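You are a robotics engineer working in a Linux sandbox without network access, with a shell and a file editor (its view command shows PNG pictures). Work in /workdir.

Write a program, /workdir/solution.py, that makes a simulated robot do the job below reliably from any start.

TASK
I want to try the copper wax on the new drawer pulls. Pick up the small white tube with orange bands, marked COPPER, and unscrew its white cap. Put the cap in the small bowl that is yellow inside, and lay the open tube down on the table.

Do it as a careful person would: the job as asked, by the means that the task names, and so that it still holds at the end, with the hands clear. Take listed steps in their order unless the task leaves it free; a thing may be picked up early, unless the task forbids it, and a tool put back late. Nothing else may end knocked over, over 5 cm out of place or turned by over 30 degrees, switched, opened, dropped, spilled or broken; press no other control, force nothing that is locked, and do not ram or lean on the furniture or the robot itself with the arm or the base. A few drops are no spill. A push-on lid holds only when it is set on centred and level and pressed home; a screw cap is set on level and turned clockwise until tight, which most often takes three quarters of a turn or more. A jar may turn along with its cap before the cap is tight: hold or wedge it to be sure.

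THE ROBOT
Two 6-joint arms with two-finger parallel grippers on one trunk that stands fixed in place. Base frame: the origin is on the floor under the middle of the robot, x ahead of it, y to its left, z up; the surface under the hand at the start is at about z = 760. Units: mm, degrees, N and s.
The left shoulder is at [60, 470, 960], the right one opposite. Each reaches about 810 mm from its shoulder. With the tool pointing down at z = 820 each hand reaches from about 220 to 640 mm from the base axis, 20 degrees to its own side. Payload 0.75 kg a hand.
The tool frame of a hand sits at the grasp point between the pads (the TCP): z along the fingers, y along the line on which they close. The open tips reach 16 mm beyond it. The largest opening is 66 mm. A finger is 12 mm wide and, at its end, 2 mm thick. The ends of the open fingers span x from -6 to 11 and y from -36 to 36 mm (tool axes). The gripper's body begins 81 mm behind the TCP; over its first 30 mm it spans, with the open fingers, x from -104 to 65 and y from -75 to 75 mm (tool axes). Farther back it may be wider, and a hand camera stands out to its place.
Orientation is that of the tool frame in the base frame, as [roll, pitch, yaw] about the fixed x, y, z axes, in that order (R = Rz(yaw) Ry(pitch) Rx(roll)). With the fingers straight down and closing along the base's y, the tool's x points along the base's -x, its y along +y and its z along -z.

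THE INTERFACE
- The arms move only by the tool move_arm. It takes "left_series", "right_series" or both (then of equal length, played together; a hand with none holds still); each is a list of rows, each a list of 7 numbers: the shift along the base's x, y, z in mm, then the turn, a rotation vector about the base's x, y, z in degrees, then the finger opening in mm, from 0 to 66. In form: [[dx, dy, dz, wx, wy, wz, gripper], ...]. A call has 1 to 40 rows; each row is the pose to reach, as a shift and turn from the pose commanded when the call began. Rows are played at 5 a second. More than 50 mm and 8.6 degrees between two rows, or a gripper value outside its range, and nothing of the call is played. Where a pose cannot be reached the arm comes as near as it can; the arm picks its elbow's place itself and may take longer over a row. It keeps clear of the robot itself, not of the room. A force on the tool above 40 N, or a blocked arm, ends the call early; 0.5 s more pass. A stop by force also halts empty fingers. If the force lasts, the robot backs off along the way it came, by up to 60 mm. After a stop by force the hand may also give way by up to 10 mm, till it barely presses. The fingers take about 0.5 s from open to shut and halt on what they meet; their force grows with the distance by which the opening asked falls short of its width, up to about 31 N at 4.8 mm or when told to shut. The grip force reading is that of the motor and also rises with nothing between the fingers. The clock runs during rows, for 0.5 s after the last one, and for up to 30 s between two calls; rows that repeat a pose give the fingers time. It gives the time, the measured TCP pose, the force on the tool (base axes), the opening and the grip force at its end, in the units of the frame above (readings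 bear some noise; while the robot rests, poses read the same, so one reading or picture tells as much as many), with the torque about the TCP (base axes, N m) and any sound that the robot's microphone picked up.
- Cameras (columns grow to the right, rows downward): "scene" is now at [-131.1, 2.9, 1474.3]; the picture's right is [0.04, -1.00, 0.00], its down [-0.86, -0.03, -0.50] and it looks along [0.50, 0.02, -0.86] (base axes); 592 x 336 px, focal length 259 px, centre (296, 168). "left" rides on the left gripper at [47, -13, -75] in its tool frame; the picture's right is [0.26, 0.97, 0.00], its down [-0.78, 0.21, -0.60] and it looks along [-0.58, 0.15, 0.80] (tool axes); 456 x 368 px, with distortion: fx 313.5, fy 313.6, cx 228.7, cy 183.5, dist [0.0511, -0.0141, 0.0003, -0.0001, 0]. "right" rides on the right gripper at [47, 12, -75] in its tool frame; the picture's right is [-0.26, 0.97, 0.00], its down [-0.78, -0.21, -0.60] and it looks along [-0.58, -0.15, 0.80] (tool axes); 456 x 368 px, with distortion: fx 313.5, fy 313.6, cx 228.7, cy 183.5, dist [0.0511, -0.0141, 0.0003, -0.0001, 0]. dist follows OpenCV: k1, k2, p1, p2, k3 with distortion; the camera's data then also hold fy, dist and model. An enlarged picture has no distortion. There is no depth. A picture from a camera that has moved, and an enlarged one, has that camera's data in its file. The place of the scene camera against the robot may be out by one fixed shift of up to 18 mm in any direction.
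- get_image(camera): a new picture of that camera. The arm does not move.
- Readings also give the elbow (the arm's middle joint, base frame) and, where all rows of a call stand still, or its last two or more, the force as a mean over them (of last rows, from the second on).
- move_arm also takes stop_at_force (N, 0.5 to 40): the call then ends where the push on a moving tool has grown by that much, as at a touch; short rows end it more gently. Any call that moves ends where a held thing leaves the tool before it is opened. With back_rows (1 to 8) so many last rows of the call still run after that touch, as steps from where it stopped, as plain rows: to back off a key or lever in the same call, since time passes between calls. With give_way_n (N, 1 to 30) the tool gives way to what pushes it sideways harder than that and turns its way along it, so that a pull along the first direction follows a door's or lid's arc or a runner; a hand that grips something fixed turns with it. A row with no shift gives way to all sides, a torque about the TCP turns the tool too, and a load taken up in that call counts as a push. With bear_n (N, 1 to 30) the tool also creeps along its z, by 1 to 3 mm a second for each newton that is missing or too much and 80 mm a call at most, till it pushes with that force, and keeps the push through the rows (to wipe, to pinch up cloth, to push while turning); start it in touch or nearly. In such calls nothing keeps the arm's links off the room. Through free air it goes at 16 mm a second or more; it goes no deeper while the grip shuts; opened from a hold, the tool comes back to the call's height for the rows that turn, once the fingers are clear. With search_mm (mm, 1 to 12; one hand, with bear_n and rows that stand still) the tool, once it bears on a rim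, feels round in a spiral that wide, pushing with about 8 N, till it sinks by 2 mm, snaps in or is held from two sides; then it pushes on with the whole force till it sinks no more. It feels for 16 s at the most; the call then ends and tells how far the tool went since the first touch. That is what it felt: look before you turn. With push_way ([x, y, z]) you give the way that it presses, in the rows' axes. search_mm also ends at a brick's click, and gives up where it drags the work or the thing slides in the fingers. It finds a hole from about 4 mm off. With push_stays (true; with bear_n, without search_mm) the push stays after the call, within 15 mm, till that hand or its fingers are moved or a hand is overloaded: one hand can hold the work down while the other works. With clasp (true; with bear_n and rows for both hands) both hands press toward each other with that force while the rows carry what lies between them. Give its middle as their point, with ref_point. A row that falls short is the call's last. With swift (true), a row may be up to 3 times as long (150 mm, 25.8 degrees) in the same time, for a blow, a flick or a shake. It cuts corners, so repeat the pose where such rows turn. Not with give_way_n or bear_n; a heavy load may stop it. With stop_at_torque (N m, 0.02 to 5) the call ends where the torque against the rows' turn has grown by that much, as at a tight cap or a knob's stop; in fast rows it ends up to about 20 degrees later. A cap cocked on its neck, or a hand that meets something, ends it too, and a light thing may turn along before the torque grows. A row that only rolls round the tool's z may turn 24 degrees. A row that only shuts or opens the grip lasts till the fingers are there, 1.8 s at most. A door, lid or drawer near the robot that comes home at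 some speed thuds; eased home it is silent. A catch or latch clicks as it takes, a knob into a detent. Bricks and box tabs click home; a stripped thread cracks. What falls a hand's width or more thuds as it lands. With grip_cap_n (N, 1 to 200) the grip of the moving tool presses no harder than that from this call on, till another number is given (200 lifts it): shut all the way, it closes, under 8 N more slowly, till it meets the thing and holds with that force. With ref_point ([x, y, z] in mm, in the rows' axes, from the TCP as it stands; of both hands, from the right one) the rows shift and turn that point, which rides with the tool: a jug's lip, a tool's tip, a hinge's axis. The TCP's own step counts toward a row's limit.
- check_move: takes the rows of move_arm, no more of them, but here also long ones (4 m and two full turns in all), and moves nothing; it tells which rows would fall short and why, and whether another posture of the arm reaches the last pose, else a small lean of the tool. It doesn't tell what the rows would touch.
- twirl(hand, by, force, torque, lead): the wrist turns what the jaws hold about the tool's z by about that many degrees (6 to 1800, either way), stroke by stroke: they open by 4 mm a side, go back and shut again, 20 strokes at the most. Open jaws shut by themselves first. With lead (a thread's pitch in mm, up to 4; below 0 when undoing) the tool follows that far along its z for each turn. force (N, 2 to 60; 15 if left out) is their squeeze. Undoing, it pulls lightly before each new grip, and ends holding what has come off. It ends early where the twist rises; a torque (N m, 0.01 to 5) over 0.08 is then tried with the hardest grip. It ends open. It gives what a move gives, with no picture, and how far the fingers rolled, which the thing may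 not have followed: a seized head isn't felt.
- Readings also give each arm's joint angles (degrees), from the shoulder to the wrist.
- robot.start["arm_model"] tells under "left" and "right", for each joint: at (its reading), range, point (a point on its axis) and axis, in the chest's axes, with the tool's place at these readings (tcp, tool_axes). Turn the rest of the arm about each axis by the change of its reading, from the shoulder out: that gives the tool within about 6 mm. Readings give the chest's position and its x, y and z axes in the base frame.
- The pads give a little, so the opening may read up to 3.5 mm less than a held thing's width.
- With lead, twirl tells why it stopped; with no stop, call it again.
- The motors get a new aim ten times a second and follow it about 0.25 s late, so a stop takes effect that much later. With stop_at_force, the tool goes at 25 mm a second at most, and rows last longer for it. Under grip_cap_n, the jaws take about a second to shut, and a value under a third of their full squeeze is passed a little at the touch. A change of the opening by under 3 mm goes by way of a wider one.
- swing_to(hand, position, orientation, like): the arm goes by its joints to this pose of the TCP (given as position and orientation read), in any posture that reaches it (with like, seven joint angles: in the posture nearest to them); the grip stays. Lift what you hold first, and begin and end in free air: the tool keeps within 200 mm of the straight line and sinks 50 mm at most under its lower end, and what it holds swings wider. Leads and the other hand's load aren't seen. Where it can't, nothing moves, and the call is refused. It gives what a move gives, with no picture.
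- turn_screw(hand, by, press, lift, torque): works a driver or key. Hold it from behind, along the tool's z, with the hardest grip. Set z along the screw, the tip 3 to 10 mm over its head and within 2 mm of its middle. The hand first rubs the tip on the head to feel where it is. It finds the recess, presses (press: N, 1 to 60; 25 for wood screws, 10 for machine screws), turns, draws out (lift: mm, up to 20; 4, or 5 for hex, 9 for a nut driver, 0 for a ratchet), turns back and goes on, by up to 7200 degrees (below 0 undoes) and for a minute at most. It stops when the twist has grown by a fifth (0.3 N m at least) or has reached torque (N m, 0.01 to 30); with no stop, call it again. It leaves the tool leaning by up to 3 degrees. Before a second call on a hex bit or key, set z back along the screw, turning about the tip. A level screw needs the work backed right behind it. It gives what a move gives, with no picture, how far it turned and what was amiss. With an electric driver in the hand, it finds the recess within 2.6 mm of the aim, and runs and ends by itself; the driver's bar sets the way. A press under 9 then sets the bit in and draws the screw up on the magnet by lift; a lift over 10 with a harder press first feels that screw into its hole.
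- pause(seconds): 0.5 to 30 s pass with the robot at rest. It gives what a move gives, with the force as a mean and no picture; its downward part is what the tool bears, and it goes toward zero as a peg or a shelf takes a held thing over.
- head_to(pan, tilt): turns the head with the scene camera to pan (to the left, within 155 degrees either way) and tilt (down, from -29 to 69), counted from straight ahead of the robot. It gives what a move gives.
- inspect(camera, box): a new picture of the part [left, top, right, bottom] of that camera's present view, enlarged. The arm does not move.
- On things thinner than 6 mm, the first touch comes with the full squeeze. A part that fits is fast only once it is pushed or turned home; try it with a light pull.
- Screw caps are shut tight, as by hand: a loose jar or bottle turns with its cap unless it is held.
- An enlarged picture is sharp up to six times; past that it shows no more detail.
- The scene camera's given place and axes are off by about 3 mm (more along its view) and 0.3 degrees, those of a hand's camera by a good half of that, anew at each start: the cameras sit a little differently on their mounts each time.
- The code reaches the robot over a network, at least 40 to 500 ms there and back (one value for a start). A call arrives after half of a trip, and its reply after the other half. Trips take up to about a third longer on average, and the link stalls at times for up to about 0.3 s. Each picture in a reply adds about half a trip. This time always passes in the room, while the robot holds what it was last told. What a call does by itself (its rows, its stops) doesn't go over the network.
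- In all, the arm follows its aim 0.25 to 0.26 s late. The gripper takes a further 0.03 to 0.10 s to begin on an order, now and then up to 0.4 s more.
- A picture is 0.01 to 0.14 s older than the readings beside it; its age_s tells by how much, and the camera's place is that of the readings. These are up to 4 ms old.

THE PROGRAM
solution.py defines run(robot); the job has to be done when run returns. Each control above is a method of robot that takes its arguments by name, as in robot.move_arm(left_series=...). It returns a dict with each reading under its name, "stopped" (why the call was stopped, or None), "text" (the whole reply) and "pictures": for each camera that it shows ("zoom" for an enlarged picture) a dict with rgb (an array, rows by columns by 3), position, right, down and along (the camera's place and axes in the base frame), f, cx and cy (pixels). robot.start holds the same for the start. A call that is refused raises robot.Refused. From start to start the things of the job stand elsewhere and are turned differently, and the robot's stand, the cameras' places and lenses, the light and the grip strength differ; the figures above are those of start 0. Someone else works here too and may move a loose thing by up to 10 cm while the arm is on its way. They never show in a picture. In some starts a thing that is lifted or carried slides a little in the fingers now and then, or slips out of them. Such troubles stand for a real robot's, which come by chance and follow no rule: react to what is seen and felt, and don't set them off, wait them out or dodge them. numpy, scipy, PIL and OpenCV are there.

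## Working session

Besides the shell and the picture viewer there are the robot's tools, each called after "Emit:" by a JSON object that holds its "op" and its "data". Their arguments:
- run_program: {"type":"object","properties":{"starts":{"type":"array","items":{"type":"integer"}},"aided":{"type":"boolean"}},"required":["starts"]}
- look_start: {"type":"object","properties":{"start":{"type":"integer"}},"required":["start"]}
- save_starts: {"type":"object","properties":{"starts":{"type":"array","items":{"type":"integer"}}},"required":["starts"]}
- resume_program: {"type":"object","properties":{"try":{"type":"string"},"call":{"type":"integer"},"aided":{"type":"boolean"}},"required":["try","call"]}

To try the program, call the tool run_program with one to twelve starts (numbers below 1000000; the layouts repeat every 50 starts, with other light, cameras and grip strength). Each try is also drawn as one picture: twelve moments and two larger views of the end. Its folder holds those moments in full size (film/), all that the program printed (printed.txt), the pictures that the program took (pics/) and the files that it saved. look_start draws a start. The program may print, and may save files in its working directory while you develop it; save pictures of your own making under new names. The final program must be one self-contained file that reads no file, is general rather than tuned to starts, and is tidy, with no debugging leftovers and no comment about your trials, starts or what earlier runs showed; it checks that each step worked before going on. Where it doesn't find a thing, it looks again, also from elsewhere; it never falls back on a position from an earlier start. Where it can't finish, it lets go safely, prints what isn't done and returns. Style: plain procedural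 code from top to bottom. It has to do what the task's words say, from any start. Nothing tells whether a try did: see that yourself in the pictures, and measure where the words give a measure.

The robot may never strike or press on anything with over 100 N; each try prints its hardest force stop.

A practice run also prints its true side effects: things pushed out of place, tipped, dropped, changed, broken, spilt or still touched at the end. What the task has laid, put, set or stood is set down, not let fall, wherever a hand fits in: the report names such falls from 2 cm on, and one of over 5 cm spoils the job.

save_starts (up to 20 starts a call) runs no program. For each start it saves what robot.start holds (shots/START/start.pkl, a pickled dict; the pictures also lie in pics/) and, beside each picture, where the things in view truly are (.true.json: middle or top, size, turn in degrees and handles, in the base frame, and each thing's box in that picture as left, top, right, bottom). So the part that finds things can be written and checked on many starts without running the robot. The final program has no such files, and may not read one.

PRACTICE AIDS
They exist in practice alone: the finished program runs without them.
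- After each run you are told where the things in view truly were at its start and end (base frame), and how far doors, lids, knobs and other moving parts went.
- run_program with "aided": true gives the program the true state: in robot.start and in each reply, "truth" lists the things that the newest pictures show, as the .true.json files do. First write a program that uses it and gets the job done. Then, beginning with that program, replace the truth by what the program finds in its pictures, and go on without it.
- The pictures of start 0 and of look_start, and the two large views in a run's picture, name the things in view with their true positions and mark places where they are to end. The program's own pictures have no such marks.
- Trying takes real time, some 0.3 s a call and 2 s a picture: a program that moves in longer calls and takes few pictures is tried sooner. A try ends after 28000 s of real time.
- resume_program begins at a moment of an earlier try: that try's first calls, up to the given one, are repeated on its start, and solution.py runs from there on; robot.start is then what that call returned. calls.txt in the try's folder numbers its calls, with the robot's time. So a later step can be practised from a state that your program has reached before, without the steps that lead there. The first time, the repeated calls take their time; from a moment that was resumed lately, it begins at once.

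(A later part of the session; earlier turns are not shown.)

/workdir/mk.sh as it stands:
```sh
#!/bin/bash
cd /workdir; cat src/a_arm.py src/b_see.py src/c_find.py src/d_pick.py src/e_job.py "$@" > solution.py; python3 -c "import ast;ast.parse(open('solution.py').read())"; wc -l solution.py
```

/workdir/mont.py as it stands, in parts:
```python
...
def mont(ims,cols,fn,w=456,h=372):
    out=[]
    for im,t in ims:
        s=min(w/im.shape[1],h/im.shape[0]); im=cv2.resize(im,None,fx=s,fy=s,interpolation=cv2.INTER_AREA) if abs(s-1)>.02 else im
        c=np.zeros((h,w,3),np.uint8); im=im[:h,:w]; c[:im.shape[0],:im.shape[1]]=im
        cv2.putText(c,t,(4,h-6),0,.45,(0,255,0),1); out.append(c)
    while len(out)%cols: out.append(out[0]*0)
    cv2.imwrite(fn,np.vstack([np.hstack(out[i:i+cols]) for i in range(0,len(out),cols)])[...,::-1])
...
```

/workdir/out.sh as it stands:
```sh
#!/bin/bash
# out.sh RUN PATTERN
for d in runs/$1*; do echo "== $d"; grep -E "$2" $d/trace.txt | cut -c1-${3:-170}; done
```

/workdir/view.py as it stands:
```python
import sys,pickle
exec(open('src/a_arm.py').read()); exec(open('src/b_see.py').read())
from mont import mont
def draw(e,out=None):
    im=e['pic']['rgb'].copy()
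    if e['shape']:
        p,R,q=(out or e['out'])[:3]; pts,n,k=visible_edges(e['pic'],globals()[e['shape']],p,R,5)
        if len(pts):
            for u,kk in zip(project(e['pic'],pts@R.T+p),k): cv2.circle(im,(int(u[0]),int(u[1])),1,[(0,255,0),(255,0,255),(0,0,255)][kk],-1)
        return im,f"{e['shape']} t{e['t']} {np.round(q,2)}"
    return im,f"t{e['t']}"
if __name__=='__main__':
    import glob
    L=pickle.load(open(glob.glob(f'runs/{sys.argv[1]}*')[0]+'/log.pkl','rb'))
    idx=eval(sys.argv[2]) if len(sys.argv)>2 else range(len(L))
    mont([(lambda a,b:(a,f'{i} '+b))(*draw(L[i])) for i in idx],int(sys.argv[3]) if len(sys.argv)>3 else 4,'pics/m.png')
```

Emit:
{"op": "run_program", "data": {"starts": [36,7,4]}}

```text
start 36: the program ran to its end; ended at 196 s after 98 calls; force stops 0; side effects: none; picture: runs/019_start36/film.png
truly, at the start (base frame, mm): copper wax tube middle [412.0, -73.0, 767.0], turned -135.0 degrees; small bowl middle [401.0, 146.0, 783.0], turned -87.0 degrees; tube cap middle [385.0, -47.0, 772.0], turned -135.0 degrees; empty sleeve middle [560.0, -328.0, 761.0]; wrapped cup pull middle [622.0, -154.0, 772.0], turned 100.0 degrees; pull sleeve middle [620.0, -143.0, 770.0]; cup pull middle [619.0, 168.0, 771.0], turned 10.0 degrees; wrapped cup pull middle [630.0, 43.0, 772.0], turned -110.0 degrees; pull sleeve middle [627.0, 32.0, 770.0]; pull sleeve middle [733.0, -300.0, 770.0]; wrapped cup pull middle [744.0, -296.0, 772.0], turned -165.0 degrees
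truly, at the end (base frame, mm): copper wax tube middle [427.0, -58.0, 767.0], turned -150.0 degrees; small bowl middle [401.0, 146.0, 783.0], turned -87.0 degrees; tube cap middle [404.0, 146.0, 774.0], turned -46.0 degrees; empty sleeve middle [560.0, -328.0, 761.0]; cross screwdriver middle [600.0, -650.0, 775.0], turned -80.0 degrees
DONE

start 7: the program ran to its end; ended at 32 s after 27 calls; force stops 0; side effects: none; picture: runs/019_start7/film.png
truly, at the start (base frame, mm): copper wax tube middle [462.0, -23.0, 767.0], turned -135.0 degrees; small bowl middle [478.0, 282.0, 783.0], turned 119.0 degrees; tube cap middle [435.0, 3.0, 772.0], turned -135.0 degrees; empty sleeve middle [610.0, -278.0, 761.0]; pull sleeve middle [670.0, -93.0, 770.0]; wrapped cup pull middle [672.0, -104.0, 772.0], turned 100.0 degrees; wrapped cup pull middle [680.0, 93.0, 772.0], turned -110.0 degrees; pull sleeve middle [677.0, 82.0, 770.0]; cup pull middle [670.0, 218.0, 771.0], turned 10.0 degrees
truly, at the end (base frame, mm): copper wax tube middle [463.0, -22.0, 767.0], turned -147.0 degrees; small bowl middle [478.0, 282.0, 783.0], turned 119.0 degrees; tube cap middle [442.0, 9.0, 772.0], turned -147.0 degrees; pull sleeve middle [670.0, -93.0, 770.0]; wrapped cup pull middle [672.0, -104.0, 772.0], turned 100.0 degrees; pull sleeve middle [677.0, 82.0, 770.0]; wrapped cup pull middle [680.0, 93.0, 772.0], turned -110.0 degrees; empty sleeve middle [610.0, -278.0, 761.0]; cup pull middle [670.0, 218.0, 771.0], turned 10.0 degrees; pull sleeve middle [782.0, -250.0, 770.0]; wrapped cup pull middle [793.0, -247.0, 772.0], turned -165.0 degrees; cup pull middle [736.0, 309.0, 771.0], turned -168.0 degrees; machine screw middle [808.0, 242.0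, 764.0], turned -142.0 degrees; machine screw middle [802.0, 245.0, 764.0], turned 37.0 degrees; screw bag middle [808.0, 241.0, 764.0]
TROUBLE the right hand was stopped: stopped in row 10 (right hand): the held thing left the tool; the commanded pose is now the measured one

start 4: the program ran to its end; ended at 250 s after 129 calls; force stops 0; side effects: none; picture: runs/019_start4/film.png
truly, at the start (base frame, mm): copper wax tube middle [512.0, 27.0, 767.0], turned -135.0 degrees; small bowl middle [395.0, 214.0, 783.0], turned -130.0 degrees; tube cap middle [485.0, 53.0, 772.0], turned -135.0 degrees; empty sleeve middle [660.0, -228.0, 761.0]; pull sleeve middle [720.0, -43.0, 770.0]; wrapped cup pull middle [722.0, -54.0, 772.0], turned 100.0 degrees
truly, at the end (base frame, mm): copper wax tube middle [418.0, -55.0, 767.0], turned -149.0 degrees; small bowl middle [395.0, 214.0, 783.0], turned -130.0 degrees; tube cap middle [394.0, 212.0, 774.0], turned -35.0 degrees
DONE
```

```bash
cd /workdir && ./out.sh 019_start7 "." 200; ./out.sh 019_start4 "." 190 | tail -n +2
```

```text
== runs/019_start7
  see 0 BOWL [475.8 277.  821.9] ax [ -1.  -0. 100.] d [ -6.2 -13.7  16.9] q [84.  0.  0.] 0.2s
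  see 1 SHUT_TUBE [463.7 -22.7 780.7] ax [-71.  69.  12.] d [-11.3   2.2  13.7] q [100. 100. 100.] 1.0s
    free_spot [420.6 -59.4 760. ]
    plan_grip ('right', 12.0, (0, 12, -6))
    plan_grip ('right', 12.0, (0, 12, -6))
t=16 right [450. -13. 869.] err [ 0.2 -0.3  1.4] [-0.1 -0.1  0. ] F [-25.1, -25.1, -3.3] open 36.1 0.0 calls 1
  see 2 SHUT_TUBE [461.2 -20.1 767.8] ax [-67.  73.  13.] d [-13.9   3.    0.8] q [100. 100.  95.] 0.5s
    plan_grip ('right', 8.0, (0, 12, -4))
t=19 right [447. -10. 822.] err [0.2 1.8 1.5] [ 0.2 -0.3  0. ] F [18.0, 17.9, 0.1] open 36.1 0.0 calls 2
  see 3 SHUT_TUBE [460.6 -21.  765.7] ax [-67.  73.  13.] d [-0.5 -0.9 -2.1] q [100. 100.  97.] 0.7s
t=22 right [451. -13. 793.] err [-1.  -0.6 -1.5] [-0.  -0.2  0. ] F [15.8, 15.3, -0.3] open 36.1 0.0 calls 2
  see 4 SHUT_TUBE [460.8 -21.4 765.3] ax [-67.  73.  13.] d [ 0.2 -0.4 -0.4] q [100. 100.  98.] 0.5s
t=25 right [454. -15. 777.] err [0.8 0.3 0.1] [0.  0.  0.1] F [10.4, 11.9, 5.1] open 36.3 1.1 calls 2
  see 5 SHUT_TUBE [461.2 -21.1 766.2] ax [-67.  73.  13.] d [0.4 0.4 0.9] q [ 99. 100.  98.] 0.6s
    set_fingers ('right', 0, 18.0, 20.7, 16.8)
  see 6 SHUT_TUBE [461.7 -20.5 765.9] ax [-67.  73.  13.] d [ 0.5  0.5 -0.3] q [ 75. 100.  98.] 0.7s
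    check_held right [-11.8  -0.8  10.9] [99.6  1.8  8.5] [  1.4 -99.9   4.5]
t=31 right [455. -14. 850.] err [-0.9 -1.1 -5.8] [-0.5  0.4  0. ] F [-20.1, -20.5, -2.1] open 0.0 19.2 calls 1
TROUBLE the right hand was stopped: stopped in row 10 (right hand): the held thing left the tool; the commanded pose is now the measured one
  see 0 BOWL [394.9 206.4 814.7] ax [ -1.  -0. 100.] d [ -1.6 -11.    9.7] q [85.  0.  0.] 0.2s
  see 1 SHUT_TUBE [514.5  22.9 772.5] ax [-71.  69.  13.] d [-4.8  0.7  5.5] q [100. 100. 100.] 0.7s
    free_spot [420.6 -59.4 760. ]
    plan_grip ('right', inf, None)
    plan_grip ('left', 3.0, (0, -12, 0))
    plan_grip ('right', inf, None)
    plan_grip ('left', 3.0, (0, -12, 0))
t=20 left [473.  68. 854.] err [-0.8  1.   0.8] [ 0.1 -0.1 -0.2] F [-15.7, 14.8, 1.1] open 36.1 0.1 calls 1
  see 2 SHUT_TUBE [510.2  25.7 767.8] ax [-67.  73.  13.] d [-9.2  2.6  0.8] q [100. 100. 100.] 0.6s
    plan_grip ('left', 3.0, (0, -12, 0))
t=25 left [485.  54. 814.] err [ 0.3 -1.6  0.7] [-0.3 -0.1 -0.1] F [10.8, -11.0, 0.3] open 36.1 0.0 calls 2
  see 3 SHUT_TUBE [510.6  25.2 767.5] ax [-67.  73.  13.] d [ 0.4 -0.4 -0.3] q [100. 100. 100.] 0.5s
t=29 left [495.  42. 792.] err [ 0.5 -0.1  0.4] [ 0.2 -0.1  0. ] F [-4.5, 4.3, -1.5] open 36.1 0.0 calls 2
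  see 4 SHUT_TUBE [510.9  25.1 767.3] ax [-67.  73.  13.] d [ 0.2 -0.2 -0.2] q [100.  98. 100.] 0.6s
t=33 left [502.  35. 778.] err [ 0.7 -0.8  1.1] [-0.1  0.1 -0. ] F [-4.2, 3.8, -0.9] open 36.1 0.0 calls 2
  see 5 SHUT_TUBE [510.9  25.5 767.2] ax [-67.  73.  13.] d [ 0.   0.4 -0.1] q [100. 100. 100.] 0.6s
    set_fingers ('left', 0, 18.0, 20.4, 16.0)
  see 6 SHUT_TUBE [510.8  24.9 767.3] ax [-67.  73.  12.] d [-0.1 -0.6  0. ] q [ 54. 100.  97.] 0.8s
    check_held left [-9.3 -0.  14.7] [ 94.4  -0.2 -33. ] [  5.  -98.7  15.1]
t=41 left [503.  34. 850.] err [-1.   0.6 -5.4] [0.3 0.5 0.2] F [-0.8, 0.9, -9.0] open 20.4 15.9 calls 1
  see 7 SHUT_TUBE [510.1  25.1 832.6] ax [-67.  73.  13.] d [ 0.4 -0.5  0.5] q [ 48. 100.  96.] 0.7s
    check_held left [-10.   -0.1  14.3] [ 94.4  -0.3 -33. ] [  5.1 -98.7  15.5]
t=45 left [412. -50. 850.] err [2.  0.2 0.5] [-0.3 -0.1  0.2] F [-11.9, 18.2, 0.2] open 20.4 15.9 calls 1
t=47 left [412. -50. 812.] err [-0.2 -0.4  1.2] [-0.3 -0.3  0.3] F [5.0, -6.2, 4.3] open 20.4 15.8 calls 1
  see 8 SHUT_TUBE [420.4 -59.7 800.1] ax [-68.  73.  12.] d [-0.1  0.1 -1.3] q [ 56. 100.  99.] 0.8s
    check_held left [-9.6 -0.1 15.6] [ 94.4  -0.2 -33. ] [  4.9 -98.8  14.7]
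t=51 left [412. -50. 791.] err [-0.5 -0.3  0. ] [-0.  -0.1 -0.1] F [4.9, -7.2, 3.6] open 20.4 15.8 calls 1
t=57 left [412. -50. 783.] err [-1.3  1.1 -2.2] [ 0.4  0.2 -0.1] F [12.1, -19.0, -1.2] open 20.4 15.5 calls 4
    set_fingers ('left', 36.0, None, 35.6, 0.0)
t=61 left [408. -45. 813.] err [-0.7  0.7 -4.6] [ 0.6  0.3 -0.1] F [15.7, -22.0, -5.8] open 35.6 0.0 calls 1
t=63 left [382. -17. 850.] err [-1.4  0.2 -3.4] [0.6 0.3 0. ] F [15.7, -23.6, -3.1] open 35.6 0.1 calls 1
  see 9 SHUT_TUBE [418.4 -58.4 768.4] ax [-67.  73.  12.] d [-0.9 -0.2  1.2] q [100. 100. 100.] 0.8s
t=70 left [ 300.  400. 1000.] err [-0.5 -2.4  0.5] [-0.  -0.3 -0.4] F [12.2, -5.6, 3.2] open 35.6 0.0 calls 1
    plan_grip ('right', 0.0, (0, 12, 0))
t=76 right [403. -41. 868.] err [1.7 0.3 0.3] [ 0.1 -0.1 -0. ] F [-17.4, -19.1, -1.3] open 35.8 0.1 calls 1
  see 10 SHUT_TUBE [423.3 -63.4 764.1] ax [-73.  68.  10.] d [ 2.7 -4.  -2.9] q [100. 100.  98.] 0.6s
    plan_grip ('right', 0.0, (0, 12, 0))
t=80 right [411. -52. 817.] err [-0.9 -0.4  1.8] [-0.   0.   0.3] F [0.4, -0.5, -1.9] open 35.8 0.0 calls 2
  see 11 SHUT_TUBE [422.5 -62.1 763.4] ax [-73.  68.  10.] d [-0.8  1.4 -0.8] q [100. 100.  97.] 0.8s
t=88 right [413. -53. 790.] err [-0.  -0.  -1.5] [ 0.  -0.1 -0.2] F [-0.5, 0.5, -2.4] open 35.8 0.1 calls 4
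  see 12 SHUT_TUBE [422.3 -61.4 763.1] ax [-73.  68.  10.] d [-0.3  0.6 -0.3] q [100. 100.  98.] 0.5s
t=92 right [415. -55. 774.] err [ 0.3 -0.1  0.7] [-0.   0.1 -0.1] F [2.1, 2.9, -1.1] open 36.1 0.0 calls 2
  see 13 SHUT_TUBE [422.  -61.  762.8] ax [-73.  68.  10.] d [-0.3  0.5 -0.3] q [100. 100.  98.] 0.7s
    set_fingers ('right', 0, 18.0, 20.8, 16.0)
  see 14 SHUT_TUBE [421.8 -60.1 763.2] ax [-73.  68.  10.] d [-0.2  0.8  0.4] q [ 77. 100. 100.] 0.6s
    check_held right [-10.8  -0.2   9.2] [99.4 -0.2 10.9] [ -1.4 -99.4  11.1]
t=100 right [416. -54. 850.] err [-0.3 -0.2 -2.4] [-0.1 -0.   0.2] F [6.0, 6.3, -7.3] open 20.8 16.0 calls 1
  see 15 SHUT_TUBE [421.7 -60.5 836.9] ax [-73.  67.  10.] d [ 0.2 -0.1  0.5] q [ 82. 100.  99.] 0.9s
    check_held right [-10.9  -0.1   8.6] [99.4 -0.1 10.8] [ -1.3 -99.4  10.6]
t=105 right [421. -59. 870.] err [ 0.5 -1.3 -0.6] [-0.3 -0.4  0.1] F [4.2, 2.2, -2.3] open 20.8 15.4 calls 2
  see 16 SHUT_TUBE [419.7 -58.1 855.6] ax [-33.  48.  81.] d [-0.1  0.8 -0. ] q [80. 91. 98.] 0.8s
    check_held right [-10.6   0.3   9.3] [99.4 -0.3 10.9] [ -1.5 -99.4  10.9]
t=113 left [380.  -1. 910.] err [ 0.3  3.6 -0.1] [ 0.3  0.1 -0. ] F [3.5, -6.1, -0.2] open 35.6 0.0 calls 2
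  see 17 SHUT_TUBE [419.1 -61.7 860.8] ax [-32.  45.  84.] d [-0.6 -3.6  5.2] q [70. 98. 94.] 1.8s
t=120 left [398. -33. 916.] err [ 0.3 -1.1 -0.1] [ 0.1 -0.  -0. ] F [3.1, -4.4, 0.1] open 35.6 0.1 calls 3
  see 18 SHUT_TUBE [422.  -59.9 861.2] ax [-32.  45.  84.] d [2.9 1.8 0.4] q [68. 96. 95.] 0.2s
t=125 left [406. -38. 903.] err [ 0.9 -0.1 -0.1] [ 0.  -0.2  0.2] F [-2.8, 2.5, -3.2] open 35.6 0.0 calls 3
  see 19 SHUT_TUBE [421.6 -60.  861.1] ax [-32.  44.  84.] d [-0.4 -0.1 -0.1] q [67. 95. 96.] 0.2s
    set_fingers ('left', 0, 200.0, 14.1, 33.0)
    set_fingers ('right', 0, 6.0, 20.8, 7.4)
  see 20 SHUT_TUBE [421.4 -59.6 858.6] ax [-31.  47.  83.] d [ 0.7 -0.4  1.7] q [72. 53. 97.] 1.0s
    check_held right [-9.4  0.6  7.8] [99.6  1.1  8.4] [  0.  -99.2  12.8]
t=147 left [403. -35. 913.] err [ 0.3 -0.8 -6.4] [0.5 0.2 0. ] F [14.5, -20.6, -7.0] open 14.1 32.7 calls 1
  see 21 SHUT_TUBE [418.4 -55.4 860.3] ax [-31.  47.  83.] d [ 0.  -0.   0.2] q [70. 55. 98.] 1.1s
    check_held right [-9.2  0.6  7.6] [99.6  1.6  8.9] [  0.4 -99.2  12.7]
    cap_comes_away False
    set_fingers ('left', 30, None, 30.0, 0.0)
t=160 left [406. -38. 903.] err [0.2 0.  0.6] [-0.1 -0.1 -0.4] F [-4.1, 4.3, -3.0] open 30.0 0.1 calls 2
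  see 22 SHUT_TUBE [420.3 -58.3 864. ] ax [-31.  45.  84.] d [-1.3  1.8  2.9] q [69. 98. 95.] 0.4s
t=164 left [405. -36. 906.] err [0.2 0.1 0.7] [ 0.1  0.1 -0.2] F [-7.5, 11.4, -2.9] open 30.0 0.1 calls 3
  see 23 SHUT_TUBE [420.3 -58.6 863.5] ax [-31.  45.  84.] d [-0.  -0.3 -0.5] q [ 71. 100.  94.] 0.4s
    set_fingers ('left', 0, 200.0, 13.9, 33.5)
    set_fingers ('right', 0, 6.0, 20.7, 7.3)
  see 24 SHUT_TUBE [419.4 -58.2 858.2] ax [-38.  59.  71.] d [-2.1  1.4 -0.9] q [77. 64. 69.] 0.9s
    check_held right [-8.9 -0.4 10.2] [96.6  2.6 25.7] [ -2.7 -97.9  20.1]
t=186 left [402. -32. 915.] err [ 0.5 -1.  -1. ] [0.1 0.1 0. ] F [12.0, -17.5, -2.7] open 13.9 32.8 calls 1
  see 25 SHUT_TUBE [420.1 -59.1 857.4] ax [-35.  54.  77.] d [ 1.9 -1.9 -1.2] q [80. 14. 98.] 1.0s
    check_held right [-11.2   0.1   8.5] [98.3  2.6 18.4] [ -0.5 -98.6  16.4]
    cap_comes_away True
t=190 left [392. -17. 943.] err [ 0.7 -0.7 -0.9] [-0.1 -0.1  0.1] F [12.3, -17.0, -2.5] open 13.9 33.7 calls 1
    check_held left [ 0.  -0.  11.6] [ -0.  -0. 100.] [ -0. 100.  -0.]
  see 26 OPEN_TUBE [420.  -59.  856.9] ax [-35.  55.  76.] d [-0.2  0.2 -0.6] q [80. 54. 97.] 0.8s
    check_held right [-11.6   0.1   9. ] [98.1  2.6 19.1] [ -0.4 -98.8  15.6]
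  see 27 SHUT_TUBE [420.2 -59.1 857.2] ax [-34.  54.  76.] d [ 0.1 -0.1  0.3] q [78. 11. 97.] 0.4s
  see 28 OPEN_TUBE [420.  -59.  856.8] ax [-35.  55.  76.] d [-0.  -0.  -0.1] q [79. 70. 99.] 0.3s
    has_cap False
t=196 right [ 421. -190.  870.] err [ 0.9  2.5 -1.8] [-0.2 -0.1 -0. ] F [16.5, 6.8, -8.9] open 20.7 6.7 calls 1
t=203 left [360. 241. 918.] err [-0.2 -0.3 -0.8] [-0.2  0.1 -0. ] F [10.5, -7.7, -3.3] open 13.9 33.1 calls 2
  see 29 BOWL [394.1 214.3 808.8] ax [ -1.  -2. 100.] d [-7.5  5.3  2.8] q [71.  0.  0.] 0.2s
t=207 left [373. 230. 855.] err [-1.2  1.2  0.6] [ 0.1 -0.1  0.1] F [-0.6, 0.4, -3.1] open 13.9 33.0 calls 2
  see 30 BOWL [393.7 213.  807.7] ax [ -1.  -2. 100.] d [-0.4 -1.3 -1.1] q [68.  0.  0.] 0.2s
t=212 left [394. 213. 789.] err [-0.8 -0.   2. ] [-0.1 -0.1  0.2] F [-0.9, -0.4, -1.7] open 13.9 33.1 calls 2
    check_held left [ 0.  -0.  11.6] [ -0.  -0. 100.] [ -0. 100.  -0.]
    set_fingers ('left', 26, None, 25.8, 0.2)
t=216 left [394. 213. 814.] err [ 0.7 -0.1 -2.5] [ 0.1 -0.2  0.1] F [3.2, -1.7, -7.9] open 25.8 0.1 calls 1
t=218 left [372. 230. 859.] err [ 1.  -1.4 -0.9] [0.1 0.1 0.1] F [11.8, -10.1, -5.8] open 25.8 0.0 calls 1
  see 32 LOOSE_CAP [394.6 211.6 774.9] ax [ -7.   1. 100.] d [ 1.6 -1.3 -4.8] q [100.   0.   0.] 1.1s
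t=223 left [ 300.  400. 1000.] err [ 0.5 -1.   0.8] [-0.  -0.1 -0.2] F [11.3, -4.5, 1.4] open 25.8 0.1 calls 1
    free_spot [420.6 -59.4 760. ]
t=227 right [416. -52. 850.] err [-1.  -2.2  0.7] [-0.4  0.3 -0.1] F [-14.8, -16.8, 1.4] open 20.7 6.6 calls 1
t=230 right [416. -52. 808.] err [0.9 0.3 1.9] [-0.1 -0.1  0. ] F [4.5, 3.7, 5.8] open 20.7 6.7 calls 1
  see 33 OPEN_TUBE [421.5 -60.  797.4] ax [-54.  84.   8.] d [-0.  -0.9 -0.3] q [84. 70. 96.] 0.8s
    check_held right [-12.3  -0.4   9.2] [98.1  2.6 19.3] [ -0.4 -98.8  15.5]
t=234 right [416. -51. 786.] err [ 0.5 -0.5  1.2] [-0.1 -0.1  0. ] F [4.9, 3.7, 4.9] open 20.7 6.5 calls 1
t=236 right [416. -51. 778.] err [-0.8 -1.1 -0.8] [-0.2  0.2 -0. ] F [-6.1, -5.7, -1.6] open 20.7 7.0 calls 2
    set_fingers ('right', 36.0, None, 35.7, 0.1)
t=242 right [420. -58. 807.] err [ 0.5 -0.3 -2.1] [ 0.   0.1 -0.1] F [13.7, 13.3, -6.3] open 35.7 0.1 calls 1
t=243 right [411. -45. 858.] err [-1.  -1.5 -0.8] [-0.3  0.5 -0.1] F [-2.6, -3.4, -8.2] open 35.7 0.0 calls 1
  see 34 OPEN_TUBE [421.3 -61.4 763.1] ax [-53.  84.  10.] d [ 1.5 -0.9  0.3] q [100.  60.  99.] 0.8s
t=250 right [ 300. -400. 1000.] err [ 0.6 -0.2  1.5] [ 0.2 -0.3  0.2] F [11.4, 4.3, 2.8] open 35.7 0.1 calls 1
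DONE
```

View /workdir/runs/019_start4/film.png

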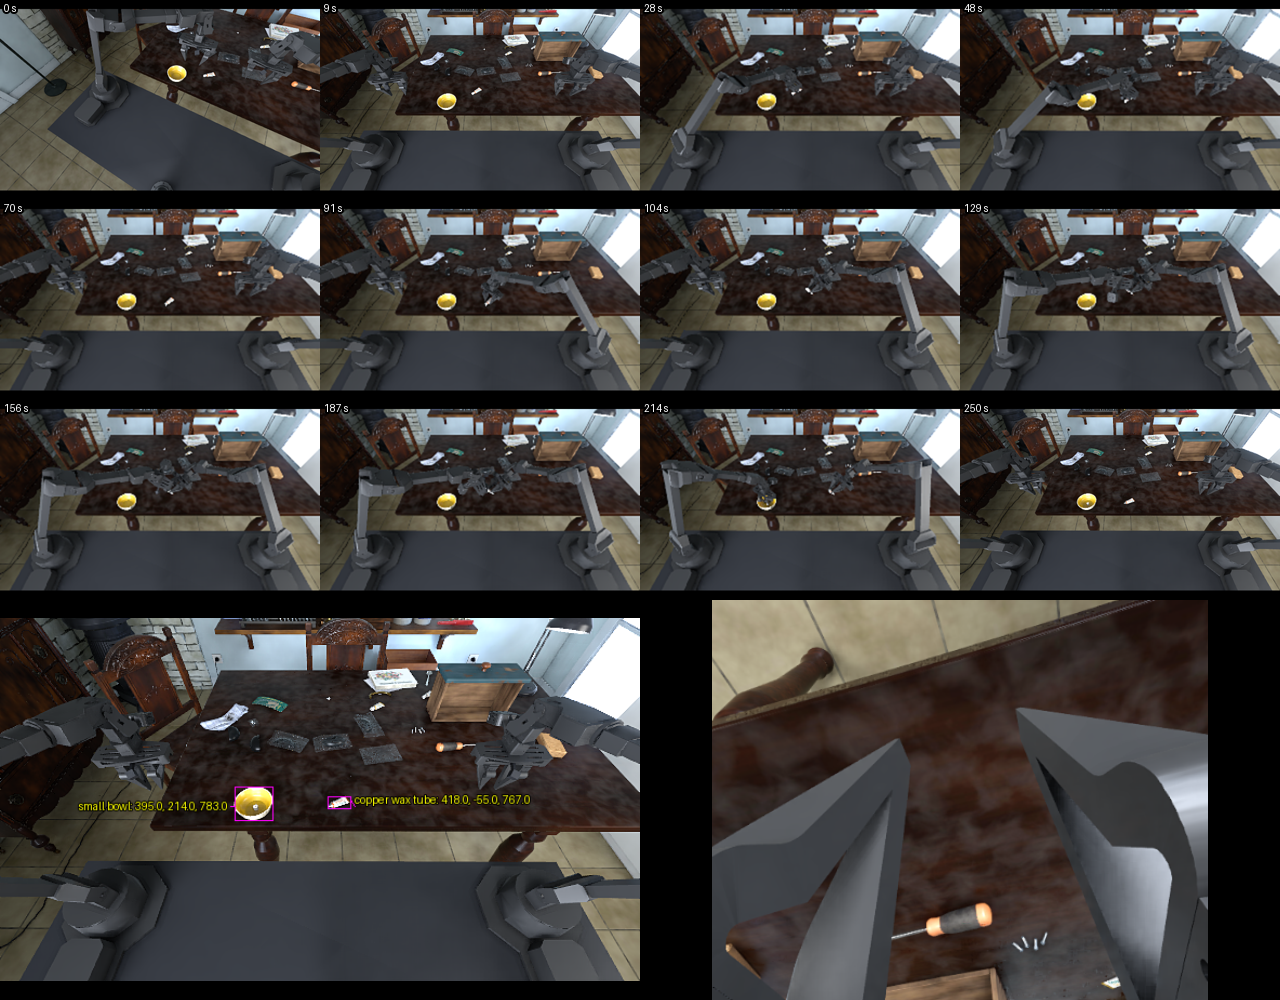

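```bash
cd /workdir
tail -8 runs/019_start7/calls.txt | cut -c1-260; ls runs/019_start7/film; python3 - <<'E'
import glob,pickle,os
os.chdir('/workdir')
exec(open('view.py').read().split("if __name__")[0])
ims=[]
L=pickle.load(open('runs/019_start7/log.pkl','rb')); ims+=[draw(L[i]) for i in (5,6,9)]
L=pickle.load(open('runs/019_start4/log.pkl','rb')); ims+=[draw(L[i]) for i in (24,25,28,29,30,31,32,33,34)]
mont(ims,4,'pics/m.png')
E
```

```text
20 25.1 s move_arm
21 25.2 s inspect
22 27.8 s move_arm
23 27.9 s inspect
24 31.2 s move_arm
25 31.3 s get_image
26 31.4 s get_image
27 31.5 s get_image
00_0s.png
01_4s.png
02_4s.png
03_6s.png
04_16s.png
05_16s.png
06_21s.png
07_21s.png
08_28s.png
09_31s.png
10_31s.png
11_32s.png
```

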